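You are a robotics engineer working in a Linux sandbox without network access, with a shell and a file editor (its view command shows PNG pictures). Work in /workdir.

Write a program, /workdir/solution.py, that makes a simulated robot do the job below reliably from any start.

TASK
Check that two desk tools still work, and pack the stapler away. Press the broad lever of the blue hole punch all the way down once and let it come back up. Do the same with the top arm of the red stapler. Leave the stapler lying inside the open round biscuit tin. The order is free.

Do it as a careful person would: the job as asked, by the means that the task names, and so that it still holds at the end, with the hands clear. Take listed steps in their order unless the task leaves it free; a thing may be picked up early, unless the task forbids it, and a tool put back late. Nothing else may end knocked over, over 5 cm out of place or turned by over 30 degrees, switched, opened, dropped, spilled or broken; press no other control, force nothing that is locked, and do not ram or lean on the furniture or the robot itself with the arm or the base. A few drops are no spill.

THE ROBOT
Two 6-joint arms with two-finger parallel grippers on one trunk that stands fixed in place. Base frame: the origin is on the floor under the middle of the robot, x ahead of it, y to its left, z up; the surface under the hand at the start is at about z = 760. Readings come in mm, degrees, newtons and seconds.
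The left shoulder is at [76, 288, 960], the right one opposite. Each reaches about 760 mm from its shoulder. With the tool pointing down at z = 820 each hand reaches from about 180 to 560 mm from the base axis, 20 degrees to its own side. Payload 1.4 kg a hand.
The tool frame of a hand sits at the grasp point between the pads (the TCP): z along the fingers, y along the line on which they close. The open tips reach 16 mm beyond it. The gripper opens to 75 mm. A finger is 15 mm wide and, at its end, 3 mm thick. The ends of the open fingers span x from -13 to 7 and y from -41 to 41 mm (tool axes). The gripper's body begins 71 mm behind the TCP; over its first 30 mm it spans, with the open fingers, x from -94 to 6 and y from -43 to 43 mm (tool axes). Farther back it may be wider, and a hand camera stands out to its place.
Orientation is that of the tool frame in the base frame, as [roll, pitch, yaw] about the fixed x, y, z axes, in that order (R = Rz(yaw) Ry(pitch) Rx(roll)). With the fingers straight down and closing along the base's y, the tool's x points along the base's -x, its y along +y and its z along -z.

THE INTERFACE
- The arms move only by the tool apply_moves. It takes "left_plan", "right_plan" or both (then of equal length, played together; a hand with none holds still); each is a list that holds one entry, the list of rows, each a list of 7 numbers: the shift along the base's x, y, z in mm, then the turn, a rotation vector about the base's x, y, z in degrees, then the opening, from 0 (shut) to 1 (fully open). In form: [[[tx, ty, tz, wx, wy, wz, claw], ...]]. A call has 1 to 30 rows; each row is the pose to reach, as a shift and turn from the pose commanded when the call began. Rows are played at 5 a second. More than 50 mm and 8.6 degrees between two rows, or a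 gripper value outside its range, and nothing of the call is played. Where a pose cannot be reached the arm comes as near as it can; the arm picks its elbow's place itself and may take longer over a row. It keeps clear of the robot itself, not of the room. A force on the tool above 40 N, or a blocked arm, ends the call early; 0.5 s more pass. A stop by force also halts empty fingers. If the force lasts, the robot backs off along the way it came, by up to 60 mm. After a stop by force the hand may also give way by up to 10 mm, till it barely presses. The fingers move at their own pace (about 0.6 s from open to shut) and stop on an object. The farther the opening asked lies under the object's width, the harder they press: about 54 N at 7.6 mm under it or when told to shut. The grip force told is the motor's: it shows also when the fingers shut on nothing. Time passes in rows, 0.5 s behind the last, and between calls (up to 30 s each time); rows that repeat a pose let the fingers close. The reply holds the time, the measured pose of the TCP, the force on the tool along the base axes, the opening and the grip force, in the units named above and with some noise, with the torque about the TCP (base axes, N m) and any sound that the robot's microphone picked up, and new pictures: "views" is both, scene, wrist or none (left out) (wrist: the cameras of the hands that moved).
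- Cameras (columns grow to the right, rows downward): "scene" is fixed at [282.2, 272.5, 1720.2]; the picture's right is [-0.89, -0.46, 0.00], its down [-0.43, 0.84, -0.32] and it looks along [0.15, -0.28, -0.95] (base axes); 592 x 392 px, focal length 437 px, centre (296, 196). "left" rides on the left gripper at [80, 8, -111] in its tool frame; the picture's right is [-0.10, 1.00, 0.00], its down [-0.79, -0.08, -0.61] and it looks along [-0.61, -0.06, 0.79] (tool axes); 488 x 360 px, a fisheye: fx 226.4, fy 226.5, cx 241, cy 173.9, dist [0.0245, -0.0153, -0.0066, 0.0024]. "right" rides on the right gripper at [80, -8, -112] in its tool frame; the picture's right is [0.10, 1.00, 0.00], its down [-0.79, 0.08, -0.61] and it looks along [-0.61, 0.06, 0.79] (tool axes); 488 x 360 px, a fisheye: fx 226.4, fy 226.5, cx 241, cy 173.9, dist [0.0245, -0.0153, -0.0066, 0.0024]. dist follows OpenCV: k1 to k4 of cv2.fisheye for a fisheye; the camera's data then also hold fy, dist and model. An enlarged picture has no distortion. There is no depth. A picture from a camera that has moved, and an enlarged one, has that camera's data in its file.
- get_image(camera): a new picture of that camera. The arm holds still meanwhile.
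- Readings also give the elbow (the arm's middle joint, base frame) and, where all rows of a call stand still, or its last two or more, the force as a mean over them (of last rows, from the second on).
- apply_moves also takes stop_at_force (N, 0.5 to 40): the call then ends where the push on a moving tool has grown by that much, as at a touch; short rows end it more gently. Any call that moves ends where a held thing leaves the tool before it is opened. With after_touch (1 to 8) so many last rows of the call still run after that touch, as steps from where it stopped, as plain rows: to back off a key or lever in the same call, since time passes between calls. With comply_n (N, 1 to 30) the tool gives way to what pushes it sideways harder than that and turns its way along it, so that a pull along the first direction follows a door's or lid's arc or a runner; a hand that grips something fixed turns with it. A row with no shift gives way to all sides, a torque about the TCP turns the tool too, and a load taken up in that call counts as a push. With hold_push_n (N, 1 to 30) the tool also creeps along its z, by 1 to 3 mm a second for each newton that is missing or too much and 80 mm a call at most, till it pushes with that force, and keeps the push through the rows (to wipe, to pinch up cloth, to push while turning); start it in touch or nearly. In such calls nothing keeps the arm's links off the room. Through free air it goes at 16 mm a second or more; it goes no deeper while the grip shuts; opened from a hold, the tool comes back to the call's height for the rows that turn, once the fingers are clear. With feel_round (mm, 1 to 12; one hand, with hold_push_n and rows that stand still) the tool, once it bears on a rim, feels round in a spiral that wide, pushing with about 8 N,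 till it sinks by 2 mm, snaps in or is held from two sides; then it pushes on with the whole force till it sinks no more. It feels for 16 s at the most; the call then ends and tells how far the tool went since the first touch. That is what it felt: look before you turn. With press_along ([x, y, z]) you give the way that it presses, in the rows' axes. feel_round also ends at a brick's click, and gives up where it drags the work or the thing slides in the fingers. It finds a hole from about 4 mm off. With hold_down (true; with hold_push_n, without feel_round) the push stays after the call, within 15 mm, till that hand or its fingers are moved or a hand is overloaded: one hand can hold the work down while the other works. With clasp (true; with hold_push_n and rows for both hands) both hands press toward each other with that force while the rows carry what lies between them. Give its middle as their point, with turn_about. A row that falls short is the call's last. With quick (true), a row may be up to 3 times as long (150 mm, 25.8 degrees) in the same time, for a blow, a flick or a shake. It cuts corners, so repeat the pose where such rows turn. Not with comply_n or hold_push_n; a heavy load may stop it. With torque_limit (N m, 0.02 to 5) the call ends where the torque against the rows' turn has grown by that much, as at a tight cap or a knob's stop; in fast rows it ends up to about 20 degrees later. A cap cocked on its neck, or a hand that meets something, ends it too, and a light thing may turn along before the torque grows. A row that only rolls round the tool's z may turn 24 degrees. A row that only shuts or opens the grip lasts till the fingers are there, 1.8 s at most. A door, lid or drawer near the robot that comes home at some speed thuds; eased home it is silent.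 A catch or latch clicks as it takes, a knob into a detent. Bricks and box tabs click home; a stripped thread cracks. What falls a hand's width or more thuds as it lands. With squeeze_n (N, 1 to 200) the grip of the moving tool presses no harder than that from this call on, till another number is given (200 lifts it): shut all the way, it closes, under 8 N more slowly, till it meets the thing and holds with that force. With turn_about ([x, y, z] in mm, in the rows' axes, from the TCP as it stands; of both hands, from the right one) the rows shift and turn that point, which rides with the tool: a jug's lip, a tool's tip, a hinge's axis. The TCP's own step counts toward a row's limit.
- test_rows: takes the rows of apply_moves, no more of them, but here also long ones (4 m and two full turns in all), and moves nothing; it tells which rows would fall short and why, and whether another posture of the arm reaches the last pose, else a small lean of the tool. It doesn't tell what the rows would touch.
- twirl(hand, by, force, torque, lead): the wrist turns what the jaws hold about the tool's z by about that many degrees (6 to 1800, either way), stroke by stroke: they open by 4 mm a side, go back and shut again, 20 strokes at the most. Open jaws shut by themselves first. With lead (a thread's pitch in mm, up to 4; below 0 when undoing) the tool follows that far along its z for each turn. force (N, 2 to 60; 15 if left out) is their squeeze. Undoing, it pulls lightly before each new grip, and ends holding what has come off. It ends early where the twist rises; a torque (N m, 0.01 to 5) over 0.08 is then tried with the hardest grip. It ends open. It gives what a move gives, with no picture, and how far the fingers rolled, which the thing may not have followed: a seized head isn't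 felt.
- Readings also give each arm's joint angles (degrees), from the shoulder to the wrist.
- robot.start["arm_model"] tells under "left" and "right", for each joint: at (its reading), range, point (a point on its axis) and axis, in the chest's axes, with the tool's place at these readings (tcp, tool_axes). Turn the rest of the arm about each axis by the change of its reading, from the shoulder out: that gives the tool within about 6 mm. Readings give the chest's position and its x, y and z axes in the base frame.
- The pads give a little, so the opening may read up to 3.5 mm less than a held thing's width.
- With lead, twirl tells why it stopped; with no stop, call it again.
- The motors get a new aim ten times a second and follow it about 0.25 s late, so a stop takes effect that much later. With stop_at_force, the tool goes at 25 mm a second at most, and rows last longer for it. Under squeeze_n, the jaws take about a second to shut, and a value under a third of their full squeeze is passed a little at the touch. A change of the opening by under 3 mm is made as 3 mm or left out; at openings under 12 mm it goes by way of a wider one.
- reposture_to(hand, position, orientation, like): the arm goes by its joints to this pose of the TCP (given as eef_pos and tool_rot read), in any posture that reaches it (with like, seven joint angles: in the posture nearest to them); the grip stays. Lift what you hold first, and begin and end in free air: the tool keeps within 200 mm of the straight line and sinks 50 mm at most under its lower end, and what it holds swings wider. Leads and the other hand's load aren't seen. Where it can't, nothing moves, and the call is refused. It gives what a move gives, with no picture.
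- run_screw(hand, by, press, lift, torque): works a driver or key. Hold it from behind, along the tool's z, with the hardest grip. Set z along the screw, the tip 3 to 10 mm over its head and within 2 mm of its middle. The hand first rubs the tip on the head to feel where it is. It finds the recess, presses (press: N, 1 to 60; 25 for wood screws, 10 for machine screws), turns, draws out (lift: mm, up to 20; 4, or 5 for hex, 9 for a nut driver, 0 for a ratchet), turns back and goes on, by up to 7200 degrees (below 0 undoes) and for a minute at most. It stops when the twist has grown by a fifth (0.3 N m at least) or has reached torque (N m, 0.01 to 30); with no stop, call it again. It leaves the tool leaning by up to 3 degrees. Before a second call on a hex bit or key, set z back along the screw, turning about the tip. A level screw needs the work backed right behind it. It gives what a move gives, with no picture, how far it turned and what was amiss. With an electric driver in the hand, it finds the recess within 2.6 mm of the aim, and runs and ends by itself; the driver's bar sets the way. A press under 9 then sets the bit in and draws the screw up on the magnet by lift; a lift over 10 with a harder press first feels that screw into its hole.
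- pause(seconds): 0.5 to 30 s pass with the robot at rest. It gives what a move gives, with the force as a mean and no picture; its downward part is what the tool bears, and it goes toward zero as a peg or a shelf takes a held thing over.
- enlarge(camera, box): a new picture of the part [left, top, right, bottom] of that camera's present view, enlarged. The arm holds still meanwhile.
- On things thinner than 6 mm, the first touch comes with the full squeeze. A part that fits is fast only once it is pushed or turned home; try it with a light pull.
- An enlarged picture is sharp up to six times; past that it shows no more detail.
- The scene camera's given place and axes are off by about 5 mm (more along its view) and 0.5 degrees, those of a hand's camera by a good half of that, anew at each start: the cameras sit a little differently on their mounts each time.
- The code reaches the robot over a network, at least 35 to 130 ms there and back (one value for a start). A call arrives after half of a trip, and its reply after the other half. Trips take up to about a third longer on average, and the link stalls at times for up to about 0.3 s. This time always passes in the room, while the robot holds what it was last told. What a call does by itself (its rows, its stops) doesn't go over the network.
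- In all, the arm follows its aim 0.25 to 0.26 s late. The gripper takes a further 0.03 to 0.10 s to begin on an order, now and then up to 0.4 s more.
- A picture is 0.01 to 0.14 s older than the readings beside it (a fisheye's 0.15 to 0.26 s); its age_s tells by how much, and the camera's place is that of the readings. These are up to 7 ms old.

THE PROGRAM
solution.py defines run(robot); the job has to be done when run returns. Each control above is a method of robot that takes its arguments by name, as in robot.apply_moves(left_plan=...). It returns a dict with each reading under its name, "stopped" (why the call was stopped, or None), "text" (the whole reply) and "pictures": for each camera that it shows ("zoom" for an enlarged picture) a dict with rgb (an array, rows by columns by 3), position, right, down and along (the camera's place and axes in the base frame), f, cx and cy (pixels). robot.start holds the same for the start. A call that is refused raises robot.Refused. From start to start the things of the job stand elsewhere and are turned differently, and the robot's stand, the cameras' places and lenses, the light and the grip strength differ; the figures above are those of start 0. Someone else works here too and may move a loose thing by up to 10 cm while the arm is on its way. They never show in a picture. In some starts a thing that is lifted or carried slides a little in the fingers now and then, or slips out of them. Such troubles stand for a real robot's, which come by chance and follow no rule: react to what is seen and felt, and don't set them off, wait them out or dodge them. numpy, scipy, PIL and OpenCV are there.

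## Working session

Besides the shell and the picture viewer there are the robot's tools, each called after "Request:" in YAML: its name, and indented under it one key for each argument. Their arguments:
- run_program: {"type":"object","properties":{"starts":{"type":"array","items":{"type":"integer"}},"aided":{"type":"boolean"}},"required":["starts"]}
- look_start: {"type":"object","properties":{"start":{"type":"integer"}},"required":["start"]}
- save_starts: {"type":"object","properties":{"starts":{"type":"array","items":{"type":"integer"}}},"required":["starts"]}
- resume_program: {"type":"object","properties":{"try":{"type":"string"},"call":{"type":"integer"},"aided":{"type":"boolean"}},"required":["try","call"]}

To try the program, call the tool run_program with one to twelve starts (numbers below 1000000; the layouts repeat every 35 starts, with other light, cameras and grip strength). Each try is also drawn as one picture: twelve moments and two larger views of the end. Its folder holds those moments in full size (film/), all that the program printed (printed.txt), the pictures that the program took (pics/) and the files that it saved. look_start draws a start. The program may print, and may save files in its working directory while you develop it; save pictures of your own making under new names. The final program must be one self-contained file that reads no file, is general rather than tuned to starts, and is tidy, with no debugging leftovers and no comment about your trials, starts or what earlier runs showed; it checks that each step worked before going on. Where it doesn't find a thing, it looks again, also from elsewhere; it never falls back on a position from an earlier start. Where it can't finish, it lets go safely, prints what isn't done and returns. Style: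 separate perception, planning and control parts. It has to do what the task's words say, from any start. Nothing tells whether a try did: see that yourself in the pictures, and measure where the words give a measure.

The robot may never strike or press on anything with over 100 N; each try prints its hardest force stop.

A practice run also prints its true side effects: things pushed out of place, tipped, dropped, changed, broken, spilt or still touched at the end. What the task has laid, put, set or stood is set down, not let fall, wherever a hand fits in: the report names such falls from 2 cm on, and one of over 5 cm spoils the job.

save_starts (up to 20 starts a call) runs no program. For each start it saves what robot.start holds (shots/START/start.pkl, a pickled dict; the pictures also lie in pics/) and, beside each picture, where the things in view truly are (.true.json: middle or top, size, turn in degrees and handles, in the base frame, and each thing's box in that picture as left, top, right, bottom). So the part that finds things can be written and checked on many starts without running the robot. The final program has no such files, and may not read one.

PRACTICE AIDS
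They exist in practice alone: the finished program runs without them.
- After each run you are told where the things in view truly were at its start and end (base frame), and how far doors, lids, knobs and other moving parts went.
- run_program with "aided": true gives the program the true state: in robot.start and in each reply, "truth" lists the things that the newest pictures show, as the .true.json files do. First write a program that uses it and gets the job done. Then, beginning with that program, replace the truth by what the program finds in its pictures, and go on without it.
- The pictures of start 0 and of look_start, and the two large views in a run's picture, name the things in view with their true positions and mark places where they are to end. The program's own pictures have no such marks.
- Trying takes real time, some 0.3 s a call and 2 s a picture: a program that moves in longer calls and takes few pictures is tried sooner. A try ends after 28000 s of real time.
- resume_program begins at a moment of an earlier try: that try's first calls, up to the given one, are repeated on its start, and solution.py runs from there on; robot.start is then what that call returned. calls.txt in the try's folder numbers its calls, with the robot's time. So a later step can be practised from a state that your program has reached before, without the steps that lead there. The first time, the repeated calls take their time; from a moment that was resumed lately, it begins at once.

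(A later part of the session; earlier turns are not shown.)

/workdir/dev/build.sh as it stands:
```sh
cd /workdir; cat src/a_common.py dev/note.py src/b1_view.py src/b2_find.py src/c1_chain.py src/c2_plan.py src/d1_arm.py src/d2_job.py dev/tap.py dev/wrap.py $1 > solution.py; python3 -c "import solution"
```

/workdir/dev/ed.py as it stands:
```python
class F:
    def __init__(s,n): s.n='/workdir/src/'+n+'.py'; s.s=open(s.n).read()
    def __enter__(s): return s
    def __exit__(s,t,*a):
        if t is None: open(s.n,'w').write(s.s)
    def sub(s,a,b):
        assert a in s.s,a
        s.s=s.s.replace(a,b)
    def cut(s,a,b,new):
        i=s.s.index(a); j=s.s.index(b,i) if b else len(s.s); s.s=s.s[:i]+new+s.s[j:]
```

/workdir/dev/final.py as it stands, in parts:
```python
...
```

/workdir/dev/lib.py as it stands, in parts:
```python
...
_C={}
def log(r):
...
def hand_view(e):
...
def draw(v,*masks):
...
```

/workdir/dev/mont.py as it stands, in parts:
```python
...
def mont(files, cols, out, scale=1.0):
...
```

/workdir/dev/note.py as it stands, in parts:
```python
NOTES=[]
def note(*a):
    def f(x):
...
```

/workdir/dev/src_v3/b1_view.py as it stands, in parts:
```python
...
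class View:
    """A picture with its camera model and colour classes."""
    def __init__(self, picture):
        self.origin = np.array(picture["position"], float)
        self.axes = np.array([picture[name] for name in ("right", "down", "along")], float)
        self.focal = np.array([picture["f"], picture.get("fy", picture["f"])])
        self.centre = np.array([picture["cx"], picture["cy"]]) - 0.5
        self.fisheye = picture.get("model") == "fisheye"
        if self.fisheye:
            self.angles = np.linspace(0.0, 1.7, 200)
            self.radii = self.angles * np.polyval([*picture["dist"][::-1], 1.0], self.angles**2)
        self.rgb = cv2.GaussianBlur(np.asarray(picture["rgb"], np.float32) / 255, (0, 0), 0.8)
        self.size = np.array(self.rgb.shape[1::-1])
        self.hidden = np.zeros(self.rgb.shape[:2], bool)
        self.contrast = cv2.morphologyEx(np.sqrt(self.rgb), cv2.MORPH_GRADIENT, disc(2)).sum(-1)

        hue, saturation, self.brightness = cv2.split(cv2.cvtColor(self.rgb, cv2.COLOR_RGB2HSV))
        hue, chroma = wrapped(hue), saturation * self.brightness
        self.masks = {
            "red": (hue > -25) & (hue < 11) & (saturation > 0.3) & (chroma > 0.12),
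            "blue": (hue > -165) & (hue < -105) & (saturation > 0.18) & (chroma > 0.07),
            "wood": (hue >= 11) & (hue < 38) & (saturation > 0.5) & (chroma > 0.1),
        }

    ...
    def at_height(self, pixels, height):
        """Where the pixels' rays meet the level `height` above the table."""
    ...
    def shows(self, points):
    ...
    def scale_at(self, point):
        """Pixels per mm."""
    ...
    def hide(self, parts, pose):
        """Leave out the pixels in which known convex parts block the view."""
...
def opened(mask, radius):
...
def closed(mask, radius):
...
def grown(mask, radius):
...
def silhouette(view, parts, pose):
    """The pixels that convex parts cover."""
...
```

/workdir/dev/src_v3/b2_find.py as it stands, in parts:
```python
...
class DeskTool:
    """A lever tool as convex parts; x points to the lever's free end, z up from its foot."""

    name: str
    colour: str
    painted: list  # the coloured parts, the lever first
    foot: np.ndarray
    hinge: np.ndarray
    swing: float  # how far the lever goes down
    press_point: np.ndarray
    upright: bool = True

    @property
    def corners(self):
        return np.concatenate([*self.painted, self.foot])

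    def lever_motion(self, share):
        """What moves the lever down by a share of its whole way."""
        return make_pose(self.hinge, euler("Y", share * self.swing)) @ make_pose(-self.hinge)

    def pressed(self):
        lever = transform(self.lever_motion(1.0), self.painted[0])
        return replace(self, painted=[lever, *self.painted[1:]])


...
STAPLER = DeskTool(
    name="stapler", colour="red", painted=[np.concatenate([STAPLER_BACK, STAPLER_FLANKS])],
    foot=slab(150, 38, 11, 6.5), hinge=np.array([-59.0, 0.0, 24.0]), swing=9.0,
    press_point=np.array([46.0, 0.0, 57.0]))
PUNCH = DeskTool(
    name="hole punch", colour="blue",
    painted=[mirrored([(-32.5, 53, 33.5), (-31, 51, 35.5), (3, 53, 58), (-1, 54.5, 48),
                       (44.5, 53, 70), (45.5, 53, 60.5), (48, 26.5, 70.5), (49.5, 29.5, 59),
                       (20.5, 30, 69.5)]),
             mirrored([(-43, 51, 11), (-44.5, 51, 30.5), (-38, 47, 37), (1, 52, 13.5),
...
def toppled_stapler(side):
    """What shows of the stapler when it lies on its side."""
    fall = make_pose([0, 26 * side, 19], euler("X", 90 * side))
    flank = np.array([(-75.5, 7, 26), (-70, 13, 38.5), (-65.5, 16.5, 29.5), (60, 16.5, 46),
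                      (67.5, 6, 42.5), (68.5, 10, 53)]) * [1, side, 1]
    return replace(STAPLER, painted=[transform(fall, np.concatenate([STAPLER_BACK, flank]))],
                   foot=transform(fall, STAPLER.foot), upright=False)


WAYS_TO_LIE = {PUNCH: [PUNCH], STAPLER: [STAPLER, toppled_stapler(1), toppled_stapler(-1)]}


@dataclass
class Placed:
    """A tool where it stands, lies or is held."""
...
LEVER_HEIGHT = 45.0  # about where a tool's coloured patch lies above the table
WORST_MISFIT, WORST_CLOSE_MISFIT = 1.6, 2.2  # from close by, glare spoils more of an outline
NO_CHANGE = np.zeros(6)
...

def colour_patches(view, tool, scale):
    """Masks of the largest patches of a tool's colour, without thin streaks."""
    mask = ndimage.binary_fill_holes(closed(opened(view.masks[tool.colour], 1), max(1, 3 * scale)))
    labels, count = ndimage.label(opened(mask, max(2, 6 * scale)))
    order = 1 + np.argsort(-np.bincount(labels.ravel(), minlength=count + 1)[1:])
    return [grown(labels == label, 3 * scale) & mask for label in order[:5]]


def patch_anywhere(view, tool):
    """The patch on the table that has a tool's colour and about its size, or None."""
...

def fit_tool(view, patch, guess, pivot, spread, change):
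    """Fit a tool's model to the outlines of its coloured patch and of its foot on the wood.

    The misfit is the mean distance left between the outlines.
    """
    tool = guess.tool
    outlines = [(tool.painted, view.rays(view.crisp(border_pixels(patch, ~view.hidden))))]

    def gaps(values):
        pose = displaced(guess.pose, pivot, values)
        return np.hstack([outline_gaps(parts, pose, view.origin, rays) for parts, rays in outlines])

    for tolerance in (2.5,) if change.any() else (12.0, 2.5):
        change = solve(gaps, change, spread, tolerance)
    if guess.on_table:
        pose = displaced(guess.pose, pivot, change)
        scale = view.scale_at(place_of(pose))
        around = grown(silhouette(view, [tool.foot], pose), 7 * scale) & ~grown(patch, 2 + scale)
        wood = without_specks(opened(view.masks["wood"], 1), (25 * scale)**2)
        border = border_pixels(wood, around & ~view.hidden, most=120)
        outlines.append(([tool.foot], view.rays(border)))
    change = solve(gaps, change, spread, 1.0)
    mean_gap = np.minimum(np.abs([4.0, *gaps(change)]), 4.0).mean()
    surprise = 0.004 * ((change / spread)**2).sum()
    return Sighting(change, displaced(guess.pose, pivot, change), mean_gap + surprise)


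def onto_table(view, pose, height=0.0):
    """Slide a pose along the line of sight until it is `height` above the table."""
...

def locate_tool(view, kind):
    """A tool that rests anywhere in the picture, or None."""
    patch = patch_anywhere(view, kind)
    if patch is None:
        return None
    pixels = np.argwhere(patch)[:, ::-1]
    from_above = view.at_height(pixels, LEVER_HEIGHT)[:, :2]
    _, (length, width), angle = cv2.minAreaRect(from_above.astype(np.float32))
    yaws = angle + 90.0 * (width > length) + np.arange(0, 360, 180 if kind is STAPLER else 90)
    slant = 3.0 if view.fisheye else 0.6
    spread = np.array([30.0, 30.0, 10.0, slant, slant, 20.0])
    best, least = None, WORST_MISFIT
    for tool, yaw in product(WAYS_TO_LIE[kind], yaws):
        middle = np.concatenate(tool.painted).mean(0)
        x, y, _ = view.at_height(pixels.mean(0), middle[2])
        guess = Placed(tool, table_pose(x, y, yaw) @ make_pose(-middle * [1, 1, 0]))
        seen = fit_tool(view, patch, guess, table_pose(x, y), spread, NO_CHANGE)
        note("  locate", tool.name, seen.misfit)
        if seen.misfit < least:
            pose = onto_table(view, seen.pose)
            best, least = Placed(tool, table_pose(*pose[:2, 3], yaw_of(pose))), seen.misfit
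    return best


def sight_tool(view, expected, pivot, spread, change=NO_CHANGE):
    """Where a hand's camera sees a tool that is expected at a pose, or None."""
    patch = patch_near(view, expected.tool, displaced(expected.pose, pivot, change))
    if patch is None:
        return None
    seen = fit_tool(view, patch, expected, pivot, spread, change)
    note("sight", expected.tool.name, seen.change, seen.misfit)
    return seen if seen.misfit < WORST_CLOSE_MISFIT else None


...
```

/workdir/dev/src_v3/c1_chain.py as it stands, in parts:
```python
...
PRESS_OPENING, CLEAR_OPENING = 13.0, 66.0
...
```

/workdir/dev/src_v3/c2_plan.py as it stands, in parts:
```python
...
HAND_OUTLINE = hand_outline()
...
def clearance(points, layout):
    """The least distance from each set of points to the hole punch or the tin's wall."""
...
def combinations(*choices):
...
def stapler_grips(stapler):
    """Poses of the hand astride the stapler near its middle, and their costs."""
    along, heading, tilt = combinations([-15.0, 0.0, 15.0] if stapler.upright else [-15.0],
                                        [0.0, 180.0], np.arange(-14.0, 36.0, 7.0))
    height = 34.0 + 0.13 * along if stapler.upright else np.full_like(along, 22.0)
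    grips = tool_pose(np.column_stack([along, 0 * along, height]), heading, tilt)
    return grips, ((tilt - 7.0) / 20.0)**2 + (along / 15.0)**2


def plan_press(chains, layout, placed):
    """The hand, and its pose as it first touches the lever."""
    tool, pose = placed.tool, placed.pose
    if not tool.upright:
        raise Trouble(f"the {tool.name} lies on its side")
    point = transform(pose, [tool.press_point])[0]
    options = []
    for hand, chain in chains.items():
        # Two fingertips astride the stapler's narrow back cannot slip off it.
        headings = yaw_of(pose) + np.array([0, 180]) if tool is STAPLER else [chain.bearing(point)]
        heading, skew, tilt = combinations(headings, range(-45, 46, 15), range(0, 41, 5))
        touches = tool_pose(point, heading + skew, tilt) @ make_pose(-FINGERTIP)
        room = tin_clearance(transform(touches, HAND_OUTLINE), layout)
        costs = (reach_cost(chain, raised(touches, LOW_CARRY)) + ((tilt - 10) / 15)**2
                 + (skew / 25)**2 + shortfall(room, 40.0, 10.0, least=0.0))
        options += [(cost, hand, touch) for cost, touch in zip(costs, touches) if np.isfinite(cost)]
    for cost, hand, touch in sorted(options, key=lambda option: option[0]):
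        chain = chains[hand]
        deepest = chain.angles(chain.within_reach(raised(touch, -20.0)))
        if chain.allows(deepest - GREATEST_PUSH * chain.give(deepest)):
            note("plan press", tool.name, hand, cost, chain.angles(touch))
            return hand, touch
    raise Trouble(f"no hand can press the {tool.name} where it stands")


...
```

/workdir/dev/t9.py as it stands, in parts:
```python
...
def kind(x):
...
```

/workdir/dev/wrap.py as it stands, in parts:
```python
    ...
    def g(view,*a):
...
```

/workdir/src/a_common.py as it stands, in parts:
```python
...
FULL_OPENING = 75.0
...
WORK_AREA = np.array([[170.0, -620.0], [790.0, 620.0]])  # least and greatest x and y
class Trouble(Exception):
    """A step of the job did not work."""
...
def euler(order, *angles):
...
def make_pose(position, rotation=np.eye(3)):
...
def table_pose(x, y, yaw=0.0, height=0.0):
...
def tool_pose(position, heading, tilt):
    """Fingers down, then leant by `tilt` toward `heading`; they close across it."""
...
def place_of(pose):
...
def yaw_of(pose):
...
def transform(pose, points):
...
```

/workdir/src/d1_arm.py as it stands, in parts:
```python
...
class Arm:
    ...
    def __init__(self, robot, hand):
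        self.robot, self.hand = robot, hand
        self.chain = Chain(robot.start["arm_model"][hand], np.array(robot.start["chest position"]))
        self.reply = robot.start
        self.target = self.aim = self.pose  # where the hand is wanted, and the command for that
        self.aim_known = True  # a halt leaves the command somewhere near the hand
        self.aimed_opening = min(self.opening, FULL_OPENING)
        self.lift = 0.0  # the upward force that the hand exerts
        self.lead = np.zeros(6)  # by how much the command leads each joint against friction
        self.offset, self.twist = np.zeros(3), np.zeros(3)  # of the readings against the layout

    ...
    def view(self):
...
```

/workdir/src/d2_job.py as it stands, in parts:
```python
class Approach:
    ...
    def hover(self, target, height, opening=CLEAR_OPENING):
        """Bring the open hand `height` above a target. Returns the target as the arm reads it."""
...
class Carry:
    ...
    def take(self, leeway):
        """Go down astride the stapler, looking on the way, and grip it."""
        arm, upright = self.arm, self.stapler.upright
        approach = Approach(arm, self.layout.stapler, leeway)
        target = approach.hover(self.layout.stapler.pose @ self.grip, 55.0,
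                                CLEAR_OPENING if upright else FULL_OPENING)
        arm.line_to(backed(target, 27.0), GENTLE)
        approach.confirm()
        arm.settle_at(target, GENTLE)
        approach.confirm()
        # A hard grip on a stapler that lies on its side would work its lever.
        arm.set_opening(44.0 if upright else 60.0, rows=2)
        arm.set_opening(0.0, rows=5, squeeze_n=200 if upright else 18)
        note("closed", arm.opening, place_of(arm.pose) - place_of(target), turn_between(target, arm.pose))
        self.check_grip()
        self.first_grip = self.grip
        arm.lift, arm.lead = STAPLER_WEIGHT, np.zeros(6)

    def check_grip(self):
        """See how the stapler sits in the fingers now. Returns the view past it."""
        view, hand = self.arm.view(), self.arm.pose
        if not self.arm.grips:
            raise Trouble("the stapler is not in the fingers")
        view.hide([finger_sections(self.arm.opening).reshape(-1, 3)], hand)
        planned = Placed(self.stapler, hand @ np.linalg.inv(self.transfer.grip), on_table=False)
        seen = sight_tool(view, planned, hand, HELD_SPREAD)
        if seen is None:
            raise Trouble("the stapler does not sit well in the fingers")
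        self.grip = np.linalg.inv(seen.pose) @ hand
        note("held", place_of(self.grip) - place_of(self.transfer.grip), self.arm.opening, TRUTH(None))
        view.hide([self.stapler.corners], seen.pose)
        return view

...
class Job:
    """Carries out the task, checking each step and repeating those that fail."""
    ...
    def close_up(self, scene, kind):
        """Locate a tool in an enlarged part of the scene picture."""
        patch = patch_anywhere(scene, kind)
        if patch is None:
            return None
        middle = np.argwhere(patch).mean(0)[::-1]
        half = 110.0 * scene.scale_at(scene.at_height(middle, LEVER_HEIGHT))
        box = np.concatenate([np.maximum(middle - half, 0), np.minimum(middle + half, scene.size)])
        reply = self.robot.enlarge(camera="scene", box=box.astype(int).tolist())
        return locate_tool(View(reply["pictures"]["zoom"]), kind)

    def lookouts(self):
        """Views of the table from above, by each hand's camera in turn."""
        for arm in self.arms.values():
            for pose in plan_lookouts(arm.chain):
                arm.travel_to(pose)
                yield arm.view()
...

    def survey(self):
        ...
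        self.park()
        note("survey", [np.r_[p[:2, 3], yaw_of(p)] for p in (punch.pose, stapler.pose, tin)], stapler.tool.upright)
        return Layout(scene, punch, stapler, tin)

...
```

```bash
cd /workdir/dev; python3 - <<'EOF'
from ed import *
with F('b1_view') as f:
    f.sub('''            "wood": (hue >= 11)''','''            "black": (chroma < 0.1) & (self.brightness < 0.5),
            "wood": (hue >= 11)''')
with F('b2_find') as f:
    f.sub('''    upright: bool = True
''','''    resting_on: str = "foot"  # or "side" or "back"
''')
    f.sub('''foot=transform(fall, STAPLER.foot), upright=False)
''','''foot=transform(fall, STAPLER.foot), resting_on="side")


def overturned_stapler():
    """What shows of the stapler when it lies on its back: its foot and lever swap places."""
    fall = make_pose([0, 0, 56], euler("YX", -8, 180))
    return replace(STAPLER, colour="black", painted=[transform(fall, STAPLER.foot)],
                   foot=transform(fall, STAPLER.painted[0]), resting_on="back")
''')
    f.sub('''WAYS_TO_LIE = {PUNCH: [PUNCH], STAPLER: [STAPLER, toppled_stapler(1), toppled_stapler(-1)]}
''','''WAYS_TO_LIE = {PUNCH: [PUNCH],
               STAPLER: [STAPLER, toppled_stapler(1), toppled_stapler(-1), overturned_stapler()]}
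''')
    f.cut('def colour_patches','def fit_tool','''def largest_patches(mask, scale):
    """Masks of the largest patches in a mask, without thin streaks."""
    mask = ndimage.binary_fill_holes(closed(opened(mask, 1), max(1, 3 * scale)))
    labels, count = ndimage.label(opened(mask, max(2, 6 * scale)))
    order = 1 + np.argsort(-np.bincount(labels.ravel(), minlength=count + 1)[1:])
    return [grown(labels == label, 3 * scale) & mask for label in order[:8]]


def patches_anywhere(view, kind):
    """The colour and mask of each patch on the table that may be a tool, by its size."""
    scale = view.scale_at(view.at_height(view.size / 2, LEVER_HEIGHT))
    for colour in dict.fromkeys(tool.colour for tool in WAYS_TO_LIE[kind]):
        for patch in largest_patches(view.masks[colour], scale):
            middle = view.at_height(np.argwhere(patch).mean(0)[::-1], LEVER_HEIGHT)
            size = patch.sum() / view.scale_at(middle)**2 / np.ptp(kind.foot, axis=0)[:2].prod()
            if 0.25 < size < 1.8 and (middle[:2] == np.clip(middle[:2], *WORK_AREA)).all():
                yield colour, patch


def patch_near(view, tool, pose):
    """The patch that has a tool's colour, and about its place and size at a pose; or None."""
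    scale = view.scale_at(place_of(pose))
    expected = silhouette(view, tool.painted, pose)
    nearby = ndimage.distance_transform_edt(~expected) < 25.0 * scale
    mask = view.masks[tool.colour]
    if tool.colour == "black":  # so are the hand and much of the room
        mask = mask & nearby & ~view.hidden
    least, most = 0.3 * (expected & ~view.hidden).sum(), 3 * expected.sum()
    for patch in largest_patches(mask, scale):
        if nearby[patch].any() and least < patch.sum() < most:
            return patch
    return None


''')
    f.cut('def locate_tool','def sight_tool','''def resting_guesses(view, kind, colour, patch):
    """The ways in which a tool might rest so as to show a patch."""
    pixels = np.argwhere(patch)[:, ::-1]
    from_above = view.at_height(pixels, LEVER_HEIGHT)[:, :2]
    _, (length, width), angle = cv2.minAreaRect(from_above.astype(np.float32))
    yaws = angle + 90.0 * (width > length) + np.arange(0, 360, 180 if kind is STAPLER else 90)
    for tool, yaw in product(WAYS_TO_LIE[kind], yaws):
        if tool.colour == colour:
            middle = np.concatenate(tool.painted).mean(0)
            x, y, _ = view.at_height(pixels.mean(0), middle[2])
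            yield Placed(tool, table_pose(x, y, yaw) @ make_pose(-middle * [1, 1, 0]))


def locate_tool(view, kind):
    """A tool that rests anywhere in the picture, or None."""
    slant = 3.0 if view.fisheye else 0.6
    spread = np.array([30.0, 30.0, 10.0, slant, slant, 20.0])
    best, least = None, WORST_MISFIT
    for colour, patch in patches_anywhere(view, kind):
        doubt = 2.0 if colour == "black" else 1.0
        for guess in resting_guesses(view, kind, colour, patch):
            seen = fit_tool(view, patch, guess, make_pose(place_of(guess.pose)), spread, NO_CHANGE)
            note("  locate", kind.name, guess.tool.resting_on, seen.misfit)
            if doubt * seen.misfit < least:
                pose = onto_table(view, seen.pose)
                best = Placed(guess.tool, table_pose(*pose[:2, 3], yaw_of(pose)))
                least = doubt * seen.misfit
    return best


''')
with F('c2_plan') as f:
    f.cut('''    along, heading, tilt = combinations([-15.0, 0.0''','''    grips = tool_pose(''','''    places = [-15.0] if stapler.resting_on == "side" else [-15.0, 0.0, 15.0]
    along, heading, tilt = combinations(places, [0.0, 180.0], np.arange(-14.0, 36.0, 7.0))
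    height = {"foot": 34.0, "side": 24.0, "back": 48.0}[stapler.resting_on] + 0.13 * along
''')
    f.sub('''    if not tool.upright:
        raise Trouble(f"the {tool.name} lies on its side")''','''    if tool.resting_on != "foot":
        raise Trouble(f"the {tool.name} lies on its {tool.resting_on}")''')
with F('d2_job') as f:
    f.sub('arm, upright = self.arm, self.stapler.upright','arm, on_side = self.arm, self.stapler.resting_on == "side"')
    f.sub('CLEAR_OPENING if upright else FULL_OPENING','FULL_OPENING if on_side else CLEAR_OPENING')
    f.sub('44.0 if upright else 60.0','60.0 if on_side else 44.0')
    f.sub('200 if upright else 18','18 if on_side else 200')
    f.sub('stapler.tool.upright','stapler.tool.resting_on')
    f.cut('''        patch = patch_anywhere(scene, kind)''','''    def lookouts''','''        for _, patch in patches_anywhere(scene, kind):
            middle = np.argwhere(patch).mean(0)[::-1]
            half = 110.0 * scene.scale_at(scene.at_height(middle, LEVER_HEIGHT))
            box = np.hstack([np.maximum(middle - half, 0), np.minimum(middle + half, scene.size)])
            reply = self.robot.enlarge(camera="scene", box=box.astype(int).tolist())
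            placed = locate_tool(View(reply["pictures"]["zoom"]), kind)
            if placed is not None:
                return placed
        return None

''')
EOF
echo 'DeskTool.upright=property(lambda s:s.resting_on=="foot")
def patch_anywhere(v,kind): return next((p for c,p in patches_anywhere(v,kind) if c!="black"),None)' >> wrap.py
cd ..; python3 dev/final.py; sh dev/build.sh; cd dev; cat > t26.py <<'EOF'
from lib import *
from multiprocessing import Pool
def one(a):
    name,n,pic,T=a; v=View(pic); S.NOTES.clear(); p=locate_tool(v,STAPLER)
    m=[float(l.split()[-1]) for l in S.NOTES if ' back ' in l]
    return (min(m,default=9),name,len(m)//2,p and p.tool.resting_on)
if __name__=='__main__':
    D=pickle.load(open('scenes.pkl','rb'))
    R=sorted(Pool(8).map(one,D)); print(len(R),R[:8],'max patches',max(r[2] for r in R),[r for r in R if r[3]!='foot'])
    L=log('031/4070')
    for i,k in ((132,'scene'),(133,'zoom'),(136,0),(139,0),(142,0),(146,0),(149,0),(152,0)):
        v=View(L[i]['o']['pictures'][k]) if k else hand_view(L[i])[0]; S.NOTES.clear(); p=locate_tool(v,STAPLER)
        print(i,p and (p.tool.resting_on,place_of(p.pose),yaw_of(p.pose)),[' '.join(l.split()[-2:]) for l in S.NOTES])
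EOF
python3 t26.py; python3 t23.py | tail -5 | cut -c1-200; python3 t24.py | tail -5 | cut -c1-200
```

```text
1378 lines; over 100: 0 max 100
unused []
158 [(1.0, 'r78', 2, 'foot'), (1.04, 's227', 2, 'foot'), (1.06, 's259', 2, None), (1.37, 's286', 1, 'foot'), (1.44, 's16', 2, 'foot'), (1.52, 's253', 3, 'foot'), (1.55, 's181', 1, None), (1.55, 's261', 2, 'foot')] max patches 4 [(1.06, 's259', 2, None), (1.55, 's181', 1, None), (2.43, 's6', 3, None), (2.53, 's13', 2, None), (2.6, 's288', 1, None), (2.69, 's14', 2, None), (2.81, 'r86', 1, None), (2.9, 's256', 3, None), (9, 's251', 0, None), (9, 's296', 0, None)]
132 None ['back 1.97', 'back 2.00']
133 ('back', array([403.1, -56.5, 760. ]), np.float64(104.22327186093976)) ['back 0.78', 'back 1.23', 'back 3.30', 'back 3.36']
136 None ['back 3.43', 'back 3.33', 'back 3.21', 'back 3.25', 'back 1.98', 'back 1.56']
139 None ['back 3.26', 'back 3.34']
142 None ['back 1.67', 'back 1.43', 'back 1.28', 'back 1.35', 'back 2.59', 'back 2.54', 'back 3.20', 'back 3.17']
146 None ['back 3.11', 'back 2.63', 'back 2.66', 'back 2.67', 'back 3.18', 'back 3.34']
149 None ['back 3.28', 'back 3.39', 'back 2.91', 'back 2.20']
152 None ['back 3.15', 'back 3.06', 'back 1.39', 'back 1.70', 'back 3.43', 'back 3.35']
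r [('r86', {'stapler': 'no fit'}), ('r79', {'stapler': 'BAD 9 -176 True'}), ('r74', {'stapler': 'BAD 13 177 True'}), ('r71', {'stapler': 'BAD 9 179 True'}), ('r51', {'stapler': 'BAD 8 -176 True'}), ('
s [('s1', {'stapler': 'BAD 12 -178 True'}), ('s8', {'stapler': 'BAD 3 178 True'}), ('s9', {'stapler': 'BAD 19 -179 True'}), ('s12', {'stapler': 'BAD 9 -177 True'}), ('s184', {'stapler': 'BAD 3 -180 Tr
missed [('s6', ('stapler', 'no fit')), ('s13', ('stapler', 'no fit')), ('s14', ('stapler', 'no fit')), ('s181', ('stapler', 'no fit')), ('s251', ('stapler', 'no patch')), ('s256', ('stapler', 'no fit'
[[13.0, 42.0, 55.0, 67.0, 88.0], [41.0, 46.0, 55.0, 68.0, 88.0], [-25.0, 8.0, 53.0, 70.0, 85.0]]
[('s3', [16.0, 52.0, 30.0]), ('s6', [49.0, 51.0, -13.0]), ('s7', [52.0, 55.0, 27.0]), ('s178', [29.0, 52.0, -25.0]), ('s182', [58.0, 61.0, 27.0]), ('s212', [50.0, 50.0, 1.0]), ('s213', [22.0, 55.0, 36
0
none []
bad []Traceback (most recent call last):
  File "/workdir/dev/t24.py", line 19, in <module>
    print('best',np.percentile([min(x[3]) for x in R],[50,90,100]))
                 ~~~~~~~~~~~~~^^^^^^^^^^^^^^^^^^^^^^^^^^^^^^^^^^^^
    return _quantile_unchecked(
        a, q, axis, out, overwrite_input, method, keepdims, weights)
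    return _ureduce(a,
                    func=_quantile_ureduce_func,
    ...<5 lines>...
                    overwrite_input=overwrite_input,
                    method=method)
    r = func(a, **kwargs)
    result = _quantile(arr,
                       quantiles=q,
    ...<2 lines>...
                       out=out,
                       weights=wgt)
    slices_having_nans = np.isnan(arr[-1, ...])
                                  ~~~^^^^^^^^^
IndexError: index -1 is out of bounds for axis 0 with size 0
```

```bash
cd /workdir/dev; python3 t24.py 015 018 033 2>&1 | tail -6 | cut -c1-200; python3 - <<'EOF'
from lib import *
L=log('031/4070'); ims=[]
for i,k in ((132,'scene'),(133,'zoom'),(142,0),(152,0)):
    v=View(L[i]['o']['pictures'][k]) if k else hand_view(L[i])[0]
    P=[p for c,p in patches_anywhere(v,STAPLER)]
    u=v.pixels(np.array([403,-50,812.])).astype(int); print(i,(v.rgb[u[1],u[0]]*255).round())
    ims.append(cv2.resize(draw(v,v.masks['black'],np.any(P,0)),(592,392)))
mont(ims,2,'m1.png',1)
EOF
```

```text
018_start86 180 [  5.  -0.   1. 780.] [0.54, 0.32, 2.43, 2.76, 2.45, 2.52, 3.01, 2.95]
018_start81 147 [  2.  -1.   1. 780.] [0.27, 0.47, 2.66, 2.28, 2.23, 2.65, 2.26, 2.96]
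015_start50 154 [  3.  -0.   1. 780.] [0.73, 0.41, 2.34, 2.86, 2.51, 2.39]
015_start46 5 [  7.   0.   1. 776.] [0.81, 0.27, 2.29, 2.32, 2.26, 2.33, 0.8, 0.51]
015_start53 5 [  4.  -0.   1. 776.] [0.28, 0.53, 2.53, 2.29, 3.04, 2.43]
015_start46 118 [  7.   0.   1. 780.] [0.25, 0.49, 2.49, 2.52, 2.94, 2.51]
132 [110. 104.  96.]
133 [106. 101.  93.]
142 [84. 81. 73.]
152 [70. 61. 50.]
```

View /workdir/dev/m1.png

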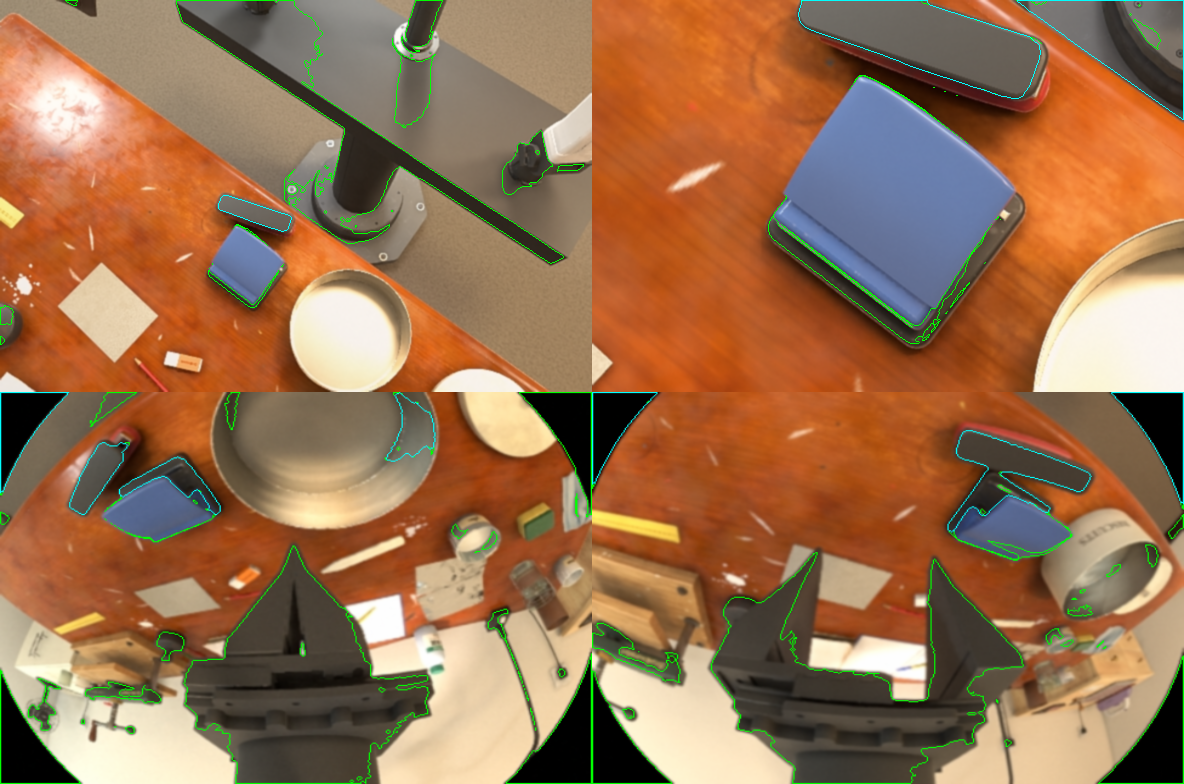

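```bash
cd /workdir/dev; python3 - <<'EOF'
from ed import *
with F('b1_view') as f:
    f.sub('(chroma < 0.1) & (self.brightness < 0.5)','(chroma < 0.13) & (self.brightness < 0.55)')
with F('b2_find') as f:
    f.sub('''            if 0.25 < size < 1.8 and (middle[:2] == np.clip(middle[:2], *WORK_AREA)).all():
''','''            on_table = (middle[:2] == np.clip(middle[:2], *WORK_AREA)).all()
            mere_rim = colour == "black" and view.masks[colour][patch].mean() < 0.9
            if 0.25 < size < 1.8 and on_table and not mere_rim:
''')
import pickle
am=pickle.load(open('/workdir/shots/10/start.pkl','rb'))['arm_model']
open('hook8.py','w').write('''
_init=Job.__init__
def _i(self,robot):
    robot.start.setdefault('arm_model',%r); _init(self,robot)
Job.__init__=_i
Job.press=lambda self,kind,leeway: True
Job.ATTEMPTS=3
'''%am)
EOF
cd ..; sh dev/build.sh; cd dev; python3 t26.py | cut -c1-260 | head -3; cat > t27.py <<'EOF'
from lib import *
import json
from multiprocessing import Pool
def one(f):
    j=json.load(open(f[:-3]+'json')); j['rgb']=cv2.imread(f)[...,::-1]; v=View(j)
    if v.masks['red'][150:240,250:340].mean()<0.2: return None
    S.NOTES.clear(); p=locate_tool(v,STAPLER); g=lambda w:min([float(l.split()[-1]) for l in S.NOTES if w in l],default=9)
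    return (g(' back '),g(' foot '),p and p.tool.resting_on,f[14:])
if __name__=='__main__':
    fs=sum([glob.glob('/workdir/runs/%s*/pics/*zoom.png'%r) for r in ('015','018','023','025','033')],[])
    R=sorted(r for r in Pool(8).map(one,fs) if r); print(len(R),R[:4],'worst foot',max(r[1] for r in R),[r for r in R if r[2]!='foot'][:5])
EOF
python3 t27.py; cd ..; sh dev/build.sh dev/hook8.py
```

```text
158 [(0.83, 'r78', 2, 'foot'), (1.2, 's181', 2, None), (1.31, 's225', 2, 'foot'), (1.42, 's180', 4, 'foot'), (1.48, 's253', 3, 'foot'), (1.53, 'r17', 3, 'foot'), (1.73, 's280', 4, 'foot'), (1.75, 'r14', 2, 'foot')] max patches 4 [(1.2, 's181', 2, None), (2.33,
132 None ['back 1.62', 'back 1.70']
133 None ['back 0.88', 'back 1.34', 'back 3.32', 'back 3.17']
248 [(0.18, 0.27, 'foot', '023_start28/pics/063_zoom.png'), (0.2, 0.27, 'foot', '023_start28/pics/097_zoom.png'), (0.2, 0.54, 'back', '023_start24/pics/037_zoom.png'), (0.21, 0.52, 'back', '023_start24/pics/072_zoom.png')] worst foot 0.95 [(0.2, 0.54, 'back', '023_start24/pics/037_zoom.png'), (0.21, 0.52, 'back', '023_start24/pics/072_zoom.png'), (0.23, 0.52, 'back', '023_start24/pics/005_zoom.png')]
```

Request:
resume_program:
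  try: "031_start4070"
  call: 130
  aided: true

```text
start 4070: the program ran to its end; ended at 262 s after 71 calls; force stops 0; side effects: none; picture: runs/034_start4070/film.png
truly, at the start (base frame, mm): hole punch lever middle [480.0, 0.0, 818.0], turned to -0.0 degrees (shut 0.0, open 16.0); stapler arm middle [546.0, -143.0, 801.0], turned to -0.0 degrees (shut 0.0, open 9.0); stapler middle [545.0, -144.0, 776.0], turned 57.0 degrees; biscuit tin middle [474.0, 208.0, 802.0], turned -35.0 degrees; hole punch middle [490.0, 0.0, 779.0], turned -90.0 degrees; grey board middle [695.0, -155.0, 761.0], turned -4.0 degrees; ruler middle [680.0, -560.0, 761.0], turned -88.0 degrees; eraser middle [680.0, 10.0, 766.0], turned -65.0 degrees; iron weight middle [828.0, -288.0, 799.0], turned -90.0 degrees
truly, at the end (base frame, mm): hole punch lever middle [480.0, 0.0, 818.0], turned to -0.0 degrees (shut 0.0, open 16.0); stapler arm middle [400.0, -43.0, 775.0], turned to -0.0 degrees (shut 0.0, open 9.0); stapler middle [403.0, -45.0, 800.0], turned -74.0 degrees; biscuit tin middle [474.0, 208.0, 802.0], turned -35.0 degrees; lid middle [470.0, 480.0, 777.0], turned -90.0 degrees; ruler middle [680.0, -560.0, 761.0], turned -88.0 degrees
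truly, parts that move: hole punch lever turns from 0 (shut) to 16 (open) degrees: -0 at the start, -0 to 10.3 on the way, -0 at the end; stapler arm turns from 0 (shut) to 9 (open) degrees: -0 at the start, -0 to 4.8 on the way, -0 at the end
Setback: the stapler is not where it was.
Setback: the hole punch, the stapler or the tin is nowhere to be seen.
Setback: the hole punch, the stapler or the tin is nowhere to be seen.
Not done: putting the stapler into the tin.
```

```bash
cd /workdir; python3 dev/final.py; grep -v "miss\|locate hole" runs/034_*/notes.txt | cut -c1-150 | head -60
```

```text
1380 lines; over 100: 0 max 100
unused []
  4   locate stapler back 0.86
  4   locate stapler back 1.39
  4   locate tin 0.27
  7   locate stapler back 3.28
  7   locate stapler back 3.38
  7   locate stapler back 2.31
  7   locate stapler back 2.40
 10   locate stapler back 2.79
 10   locate stapler back 2.79
 13   locate stapler back 2.33
 13   locate stapler back 2.31
 13   locate stapler back 0.41
 13   locate stapler back 0.38
 13   locate stapler back 3.15
 13   locate stapler back 3.16
 14 survey [[490.9  -9.6 179.3] [322.5   5.  -90.8] [479.1 201.3   0. ]] back
 14 options [[0.12 left True] [21.31 left False] [32.04 left False] [14.20 right True] [20.05 right False] [13.67 right False]]
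 14 plan left [ 0.  0. 48.] [ 13.8   0.  -55.3] [479.1 201.3 764. ] -10.00 True
 18 sight stapler [-5.8 20.4 16.9  0.1  0.  -0.8] 1.35
 21 sight stapler [-7.  38.9 18.1 -0.2  0.  -0.8] 1.82
 21 SETBACK the stapler is not where it was
 26   locate stapler back 0.85
 26   locate stapler back 1.42
 27   locate stapler back 2.43
 27   locate stapler back 2.65
 27   locate tin 0.27
 30   locate stapler back 3.26
 30   locate stapler back 3.34
 30   locate stapler back 1.96
 30   locate stapler back 2.39
 33   locate stapler back 3.37
 33   locate stapler back 3.40
 36   locate stapler back 2.41
 36   locate stapler back 2.42
 36   locate stapler back 2.64
 36   locate stapler back 2.73
 36   locate stapler back 1.44
 36   locate stapler back 1.95
 40   locate stapler foot 2.28
 40   locate stapler foot 3.05
 40   locate stapler side 2.25
 40   locate stapler side 2.28
 40   locate stapler side 2.36
 40   locate stapler side 1.86
 40   locate stapler back 2.54
 40   locate stapler back 2.21
 43   locate stapler back 1.73
 43   locate stapler back 2.39
 43   locate stapler back 2.54
 43   locate stapler back 2.50
 43   locate stapler back 3.35
 43   locate stapler back 3.49
 46   locate stapler back 3.18
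 46   locate stapler back 3.19
 46   locate stapler back 1.60
 46   locate stapler back 1.85
 46   locate stapler back 1.70
 46   locate stapler back 1.36
 46   locate stapler back 3.14
 46   locate stapler back 3.39
```

```bash
cd /workdir/dev; python3 - <<'EOF'
from ed import *
with F('b2_find') as f:
    f.sub('''            on_table = (middle[:2] == np.clip(middle[:2], *WORK_AREA)).all()
            mere_rim = colour == "black" and view.masks[colour][patch].mean() < 0.9
            if 0.25 < size < 1.8 and on_table and not mere_rim:
''','''            if 0.25 < size < 1.8 and (middle[:2] == np.clip(middle[:2], *WORK_AREA)).all():
''')
    f.cut('def locate_tool','def sight_tool','''def fills_outline(view, patch, tool, pose):
    """Whether a tool's coloured part is wholly in view, and covered by just this patch."""
    outline = silhouette(view, tool.painted, pose)
    overlap = (outline & patch & view.masks[tool.colour]).sum() / (outline | patch).sum()
    note("  overlap", overlap, view.shows(transform(pose, tool.painted[0])).all())
    return overlap > 0.8 and view.shows(transform(pose, tool.painted[0])).all()


def locate_tool(view, kind):
    """A tool that rests anywhere in the picture, or None."""
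    slant = 3.0 if view.fisheye else 0.6
    spread = np.array([30.0, 30.0, 10.0, slant, slant, 20.0])
    best, least = None, WORST_MISFIT
    for colour, patch in patches_anywhere(view, kind):
        if best is not None:
            break
        for guess in resting_guesses(view, kind, colour, patch):
            tool, pivot = guess.tool, make_pose(place_of(guess.pose))
            seen = fit_tool(view, patch, guess, pivot, spread, NO_CHANGE)
            note("  locate", kind.name, guess.tool.resting_on, seen.misfit)
            if seen.misfit < least and (colour != "black"
                                        or fills_outline(view, patch, tool, seen.pose)):
                pose = onto_table(view, seen.pose)
                best, least = Placed(tool, table_pose(*pose[:2, 3], yaw_of(pose))), seen.misfit
    return best


''')
EOF
cd ..; sh dev/build.sh; cd dev; cat > t28.py <<'EOF'
from lib import *
import json
from multiprocessing import Pool
S.WAYS_TO_LIE[STAPLER]=S.WAYS_TO_LIE[STAPLER][3:]
def one(f):
    j=json.load(open(f[:-3]+'json')); j['rgb']=cv2.imread(f)[...,::-1]
    try: v=View(j)
    except KeyError: return None
    S.NOTES.clear(); p=locate_tool(v,STAPLER)
    return (max([float(l.split()[-2]) for l in S.NOTES if 'overlap' in l and 'True' in l],default=0),p and place_of(p.pose).round().tolist(),f[9:])
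if __name__=='__main__':
    fs=sum([glob.glob('/workdir/runs/%s*/pics/*.png'%r) for r in ('015','018','019','020','021','023','025','033')],[])+glob.glob('/workdir/shots/*/pics/*.png')
    R=sorted((r for r in Pool(8).map(one,fs,20) if r),key=lambda r:-r[0]); print(len(R),'found',sum(r[1] is not None for r in R)); [print(r) for r in R[:6]]
    R=sorted((r for r in Pool(8).map(one,glob.glob('/workdir/runs/034*/pics/*.png')) if r),key=lambda r:-r[0]); print('true case',R[:6])
EOF
nproc; time python3 t28.py; python3 t27.py | cut -c1-300
```

```text
2
2404 found 54
(0.92, [438.0, -62.0, 760.0], 'runs/018_start87/pics/022_right.png')
(0.92, [442.0, -98.0, 760.0], 'runs/023_start27/pics/021_right.png')
(0.92, [689.0, -160.0, 760.0], 'runs/025_start1001/pics/193_left.png')
(0.92, [437.0, -113.0, 760.0], 'runs/025_start34/pics/015_right.png')
(0.92, [640.0, -111.0, 760.0], 'runs/025_start33/pics/166_left.png')
(0.91, [437.0, -52.0, 760.0], 'runs/015_start52/pics/020_right.png')
true case [(0.96, [403.0, -56.0, 760.0], 'runs/034_start4070/pics/184_zoom.png'), (0.96, [403.0, -56.0, 760.0], 'runs/034_start4070/pics/210_zoom.png'), (0.95, [403.0, -55.0, 760.0], 'runs/034_start4070/pics/160_zoom.png'), (0.82, [394.0, -42.0, 760.0], 'runs/034_start4070/pics/194_left.png'), (0, None, 'runs/034_start4070/pics/188_left.png'), (0, None, 'runs/034_start4070/pics/206_right.png')]
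248 [(9, 0.21, 'foot', '023_start28/pics/147_zoom.png'), (9, 0.22, 'foot', '033_start101/pics/067_zoom.png'), (9, 0.22, 'foot', '033_start108/pics/135_zoom.png'), (9, 0.23, 'foot', '025_start33/pics/038_zoom.png')] worst foot 0.95 []
real	3m37.734s
user	7m0.646s
sys	0m8.522s
```

```bash
cd /workdir/dev; python3 - <<'EOF'
from ed import *
with F('b2_find') as f:
    f.cut('def fills_outline','def locate_tool','''def unmistakable(view, patch, tool, pose):
    """Many things are black, so a black patch must fill the tool's outline as seen from above."""
    if tool.colour != "black":
        return True
    outline = silhouette(view, tool.painted, pose)
    overlap = (outline & patch & view.masks[tool.colour]).sum() / (outline | patch).sum()
    note("  overlap", overlap, view.shows(transform(pose, tool.painted[0])).all())
    return not view.fisheye and overlap > 0.87 and view.shows(transform(pose, tool.corners)).all()


''')
    f.sub('''            if seen.misfit < least and (colour != "black"
                                        or fills_outline(view, patch, tool, seen.pose)):
''','''            if seen.misfit < least and unmistakable(view, patch, tool, seen.pose):
''')
EOF
cd ..; sh dev/build.sh; cd dev; sed -i "s/^    R=sorted((r for r in Pool(8).map(one,fs,20)/    fs=[f for f in fs if 'scene' in f or 'zoom' in f]\n&/" t28.py; python3 t28.py | cut -c1-260; cd ..; sh dev/build.sh dev/hook8.py
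```

```text
896 found 0
(0.61, None, 'runs/023_start20/pics/150_zoom.png')
(0.5, None, 'runs/033_start108/pics/064_zoom.png')
(0.4, None, 'runs/033_start103/pics/120_zoom.png')
(0.37, None, 'runs/025_start33/pics/005_zoom.png')
(0.37, None, 'runs/025_start33/pics/186_zoom.png')
(0.36, None, 'runs/018_start85/pics/125_zoom.png')
true case [(0.96, [403.0, -56.0, 760.0], 'runs/034_start4070/pics/184_zoom.png'), (0.96, [403.0, -56.0, 760.0], 'runs/034_start4070/pics/210_zoom.png'), (0.95, [403.0, -55.0, 760.0], 'runs/034_start4070/pics/160_zoom.png'), (0.82, None, 'runs/034_start4070/pic
```

Request:
resume_program:
  try: "031_start4070"
  call: 130
  aided: true

```text
start 4070: the program ran to its end; ended at 303 s after 94 calls; force stops 0; side effects: none; picture: runs/035_start4070/film.png
truly, at the start (base frame, mm): hole punch lever middle [480.0, 0.0, 818.0], turned to -0.0 degrees (shut 0.0, open 16.0); stapler arm middle [546.0, -143.0, 801.0], turned to -0.0 degrees (shut 0.0, open 9.0); stapler middle [545.0, -144.0, 776.0], turned 57.0 degrees; biscuit tin middle [474.0, 208.0, 802.0], turned -35.0 degrees; hole punch middle [490.0, 0.0, 779.0], turned -90.0 degrees; grey board middle [695.0, -155.0, 761.0], turned -4.0 degrees; ruler middle [680.0, -560.0, 761.0], turned -88.0 degrees; eraser middle [680.0, 10.0, 766.0], turned -65.0 degrees; iron weight middle [828.0, -288.0, 799.0], turned -90.0 degrees
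truly, at the end (base frame, mm): hole punch lever middle [493.0, -6.0, 818.0], turned to -0.0 degrees (shut 0.0, open 16.0); stapler arm middle [414.0, -41.0, 775.0], turned to -0.0 degrees (shut 0.0, open 9.0); stapler middle [417.0, -42.0, 800.0], turned -74.0 degrees; biscuit tin middle [474.0, 208.0, 802.0], turned -35.0 degrees; lid middle [470.0, 480.0, 777.0], turned -90.0 degrees; ruler middle [680.0, -560.0, 761.0], turned -88.0 degrees
truly, parts that move: hole punch lever turns from 0 (shut) to 16 (open) degrees: -0 at the start, -0 to 13.9 on the way, -0 at the end; stapler arm turns from 0 (shut) to 9 (open) degrees: -0 at the start, -0 to 3.5 on the way, -0 at the end
Setback: the left hand has come down on something.
Setback: the stapler does not sit well in the fingers.
Setback: the left hand has come down on something.
Not done: putting the stapler into the tin.
```

```bash
cd /workdir; python3 dev/final.py; grep -v "miss\|locate hole\|locate tin" runs/035_*/notes.txt | cut -c1-150 | head -50
```

```text
1388 lines; over 100: 0 max 100
unused []
  4   locate stapler back 0.87
  4   overlap 0.96 True
  4   locate stapler back 1.37
  4 survey [[490.8  -9.5 179.3] [402.7 -55.6 104.8] [479.1 201.4   0. ]] back
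  4 options [[10.60 left True] [17.83 left False] [26.58 left False] [21.27 right True] [15.26 right False] [22.73 right False]]
  4 plan left [15.  0. 50.] [-13.8   0.  -55.3] [479.1 201.4 764. ] 170.00 True
  8 sight stapler [10.7  4.8 -3.5 -1.1  5.8  0.4] 1.19
 12 sight stapler [ 8.7  7.5 -4.2 -1.5  6.   0.5] 1.14
 17 sight stapler [-1.1 -2.1 -0.1  0.4  0.2 -0.7] 0.91
 19 SETBACK the left hand has come down on something
 25   locate stapler back 0.78
 25   overlap 0.96 True
 25   locate stapler back 1.30
 25 survey [[ 495.7  -13.1 -177.2] [402.8 -55.6 104.8] [479.1 201.4   0. ]] back
 25 options [[6.82 left True] [13.24 left False] [22.98 left False] [19.52 right True] [13.17 right False] [21.31 right False]]
 25 plan left [15.  0. 50.] [-13.8   0.  -55.3] [479.1 201.4 764. ] 170.00 True
 29 sight stapler [11.2  5.  -4.3 -1.3  6.   0.4] 0.83
 33 sight stapler [ 9.   7.1 -4.2 -1.2  6.2  0.3] 0.87
 37 sight stapler [-1.5 -1.7 -0.4 -0.2  0.1 -0.1] 0.77
 42 sight stapler [ 1.2  0.7 -0.3  0.1 -0.6  0.5] 0.76
 44 closed 35.90 [ 4.  -5.1 -8.7] [-0.7 -0.9 -0.2]
 46 sight stapler [  2.8   2.1 -12.7  -0.2  -0.5  -1.1] 1.90
 46 held [ -5.8   2.1 -11.7] 35.90 [[414.00 -43.00 800.00] -74.00 170 [771.00 829.00]]
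 49 sight stapler [  3.    1.9 -12.   -0.2   0.3  -0.7] 1.42
 49 held [ -5.8   1.9 -10.9] 35.90 [[412.00 -41.00 822.00] -74.00 168 [791.00 853.00]]
 53 sight stapler [  3.8   0.6 -12.3  -0.1   0.4  -0.3] 1.76
 53 held [ -6.7   0.6 -11. ] 35.90 [[411.00 -42.00 933.00] -74.00 173 [908.00 958.00]]
 57 sight stapler [  6.9   0.3 -16.9  -0.3   0.7   0.2] 2.87
 57 TROUBLE in carry the stapler does not sit well in the fingers 35.90 [[485.00 207.00 942.00] -10.00 167 [910.00 975.00]]
 64   lower 813.30 806.30 -1.30 [[417.00 -41.00 806.00] -74.00 171 [778.00 833.00]]
 65   lower 806.30 800.80 0.70 [[417.00 -41.00 800.00] -74.00 171 [773.00 827.00]]
 66   lower 800.80 799.90 3.70 [[417.00 -42.00 800.00] -74.00 171 [772.00 827.00]]
 67   lower 799.90 796.40 5.30 [[417.00 -42.00 797.00] -74.00 171 [770.00 824.00]]
 68   lower 796.40 799.00 2.80 [[417.00 -42.00 799.00] -74.00 171 [772.00 826.00]]
 69   lower 799.00 796.30 4.40 [[417.00 -43.00 797.00] -74.00 171 [770.00 824.00]]
 72 released [[417.00 -42.00 800.00] -74.00 170 [771.00 829.00]]
 73 SETBACK the stapler does not sit well in the fingers
 78   locate stapler back 0.78
 78   overlap 0.96 True
 78   locate stapler back 1.28
 78 survey [[ 504.2  -14.7 -173.9] [417.5 -52.9 105.7] [479.1 201.4   0. ]] back
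 78 options [[9.43 left True] [14.81 left False] [24.86 left False] [21.96 right True] [13.80 right False] [22.70 right False]]
 78 plan left [15.  0. 50.] [-13.8   0.  -55.3] [479.1 201.4 764. ] 170.00 True
 82 sight stapler [10.5  5.4 -4.3 -1.7  5.6  0.4] 1.30
 86 sight stapler [ 8.6  7.  -4.4 -1.   5.9  0.4] 1.12
 90 sight stapler [-1.8 -2.  -0.6 -0.4  0.3 -0.5] 1.13
 91 SETBACK the left hand has come down on something
```

```bash
cd /workdir/dev; python3 - <<'EOF'
from ed import *
with F('c2_plan') as f:
    f.sub('''def plan_press(''','''def plan_opening(layout, hand_pose):
    """How wide the fingers go down round the stapler: less so where they have little room."""
    if layout.stapler.tool.resting_on == "side":
        return FULL_OPENING
    room = clearance(transform(hand_pose, HAND_OUTLINE), layout)
    note("room", room)
    return np.clip(CLEAR_OPENING + 2 * (room - 10.0), 48.0, CLEAR_OPENING)


def plan_press(''')
with F('d2_job') as f:
    f.sub('''        target = approach.hover(self.layout.stapler.pose @ self.grip, 55.0,
                                FULL_OPENING if on_side else CLEAR_OPENING)
''','''        target = self.layout.stapler.pose @ self.grip
        target = approach.hover(target, 55.0, plan_opening(self.layout, target))
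''')
    f.sub('''        if seen is None:
            raise Trouble("the stapler does not sit well in the fingers")
        self.grip = np.linalg.inv(seen.pose) @ hand
''','''        if seen is not None:
            self.grip = np.linalg.inv(seen.pose) @ hand
        elif self.stapler.colour != "black":  # a black foot is lost against a dark background
            raise Trouble("the stapler does not sit well in the fingers")
''')
    f.sub('view.hide([self.stapler.corners], seen.pose)','view.hide([self.stapler.corners], hand @ np.linalg.inv(self.grip))')
EOF
cd ..; sh dev/build.sh dev/hook8.py
```

```text
(no output)
```

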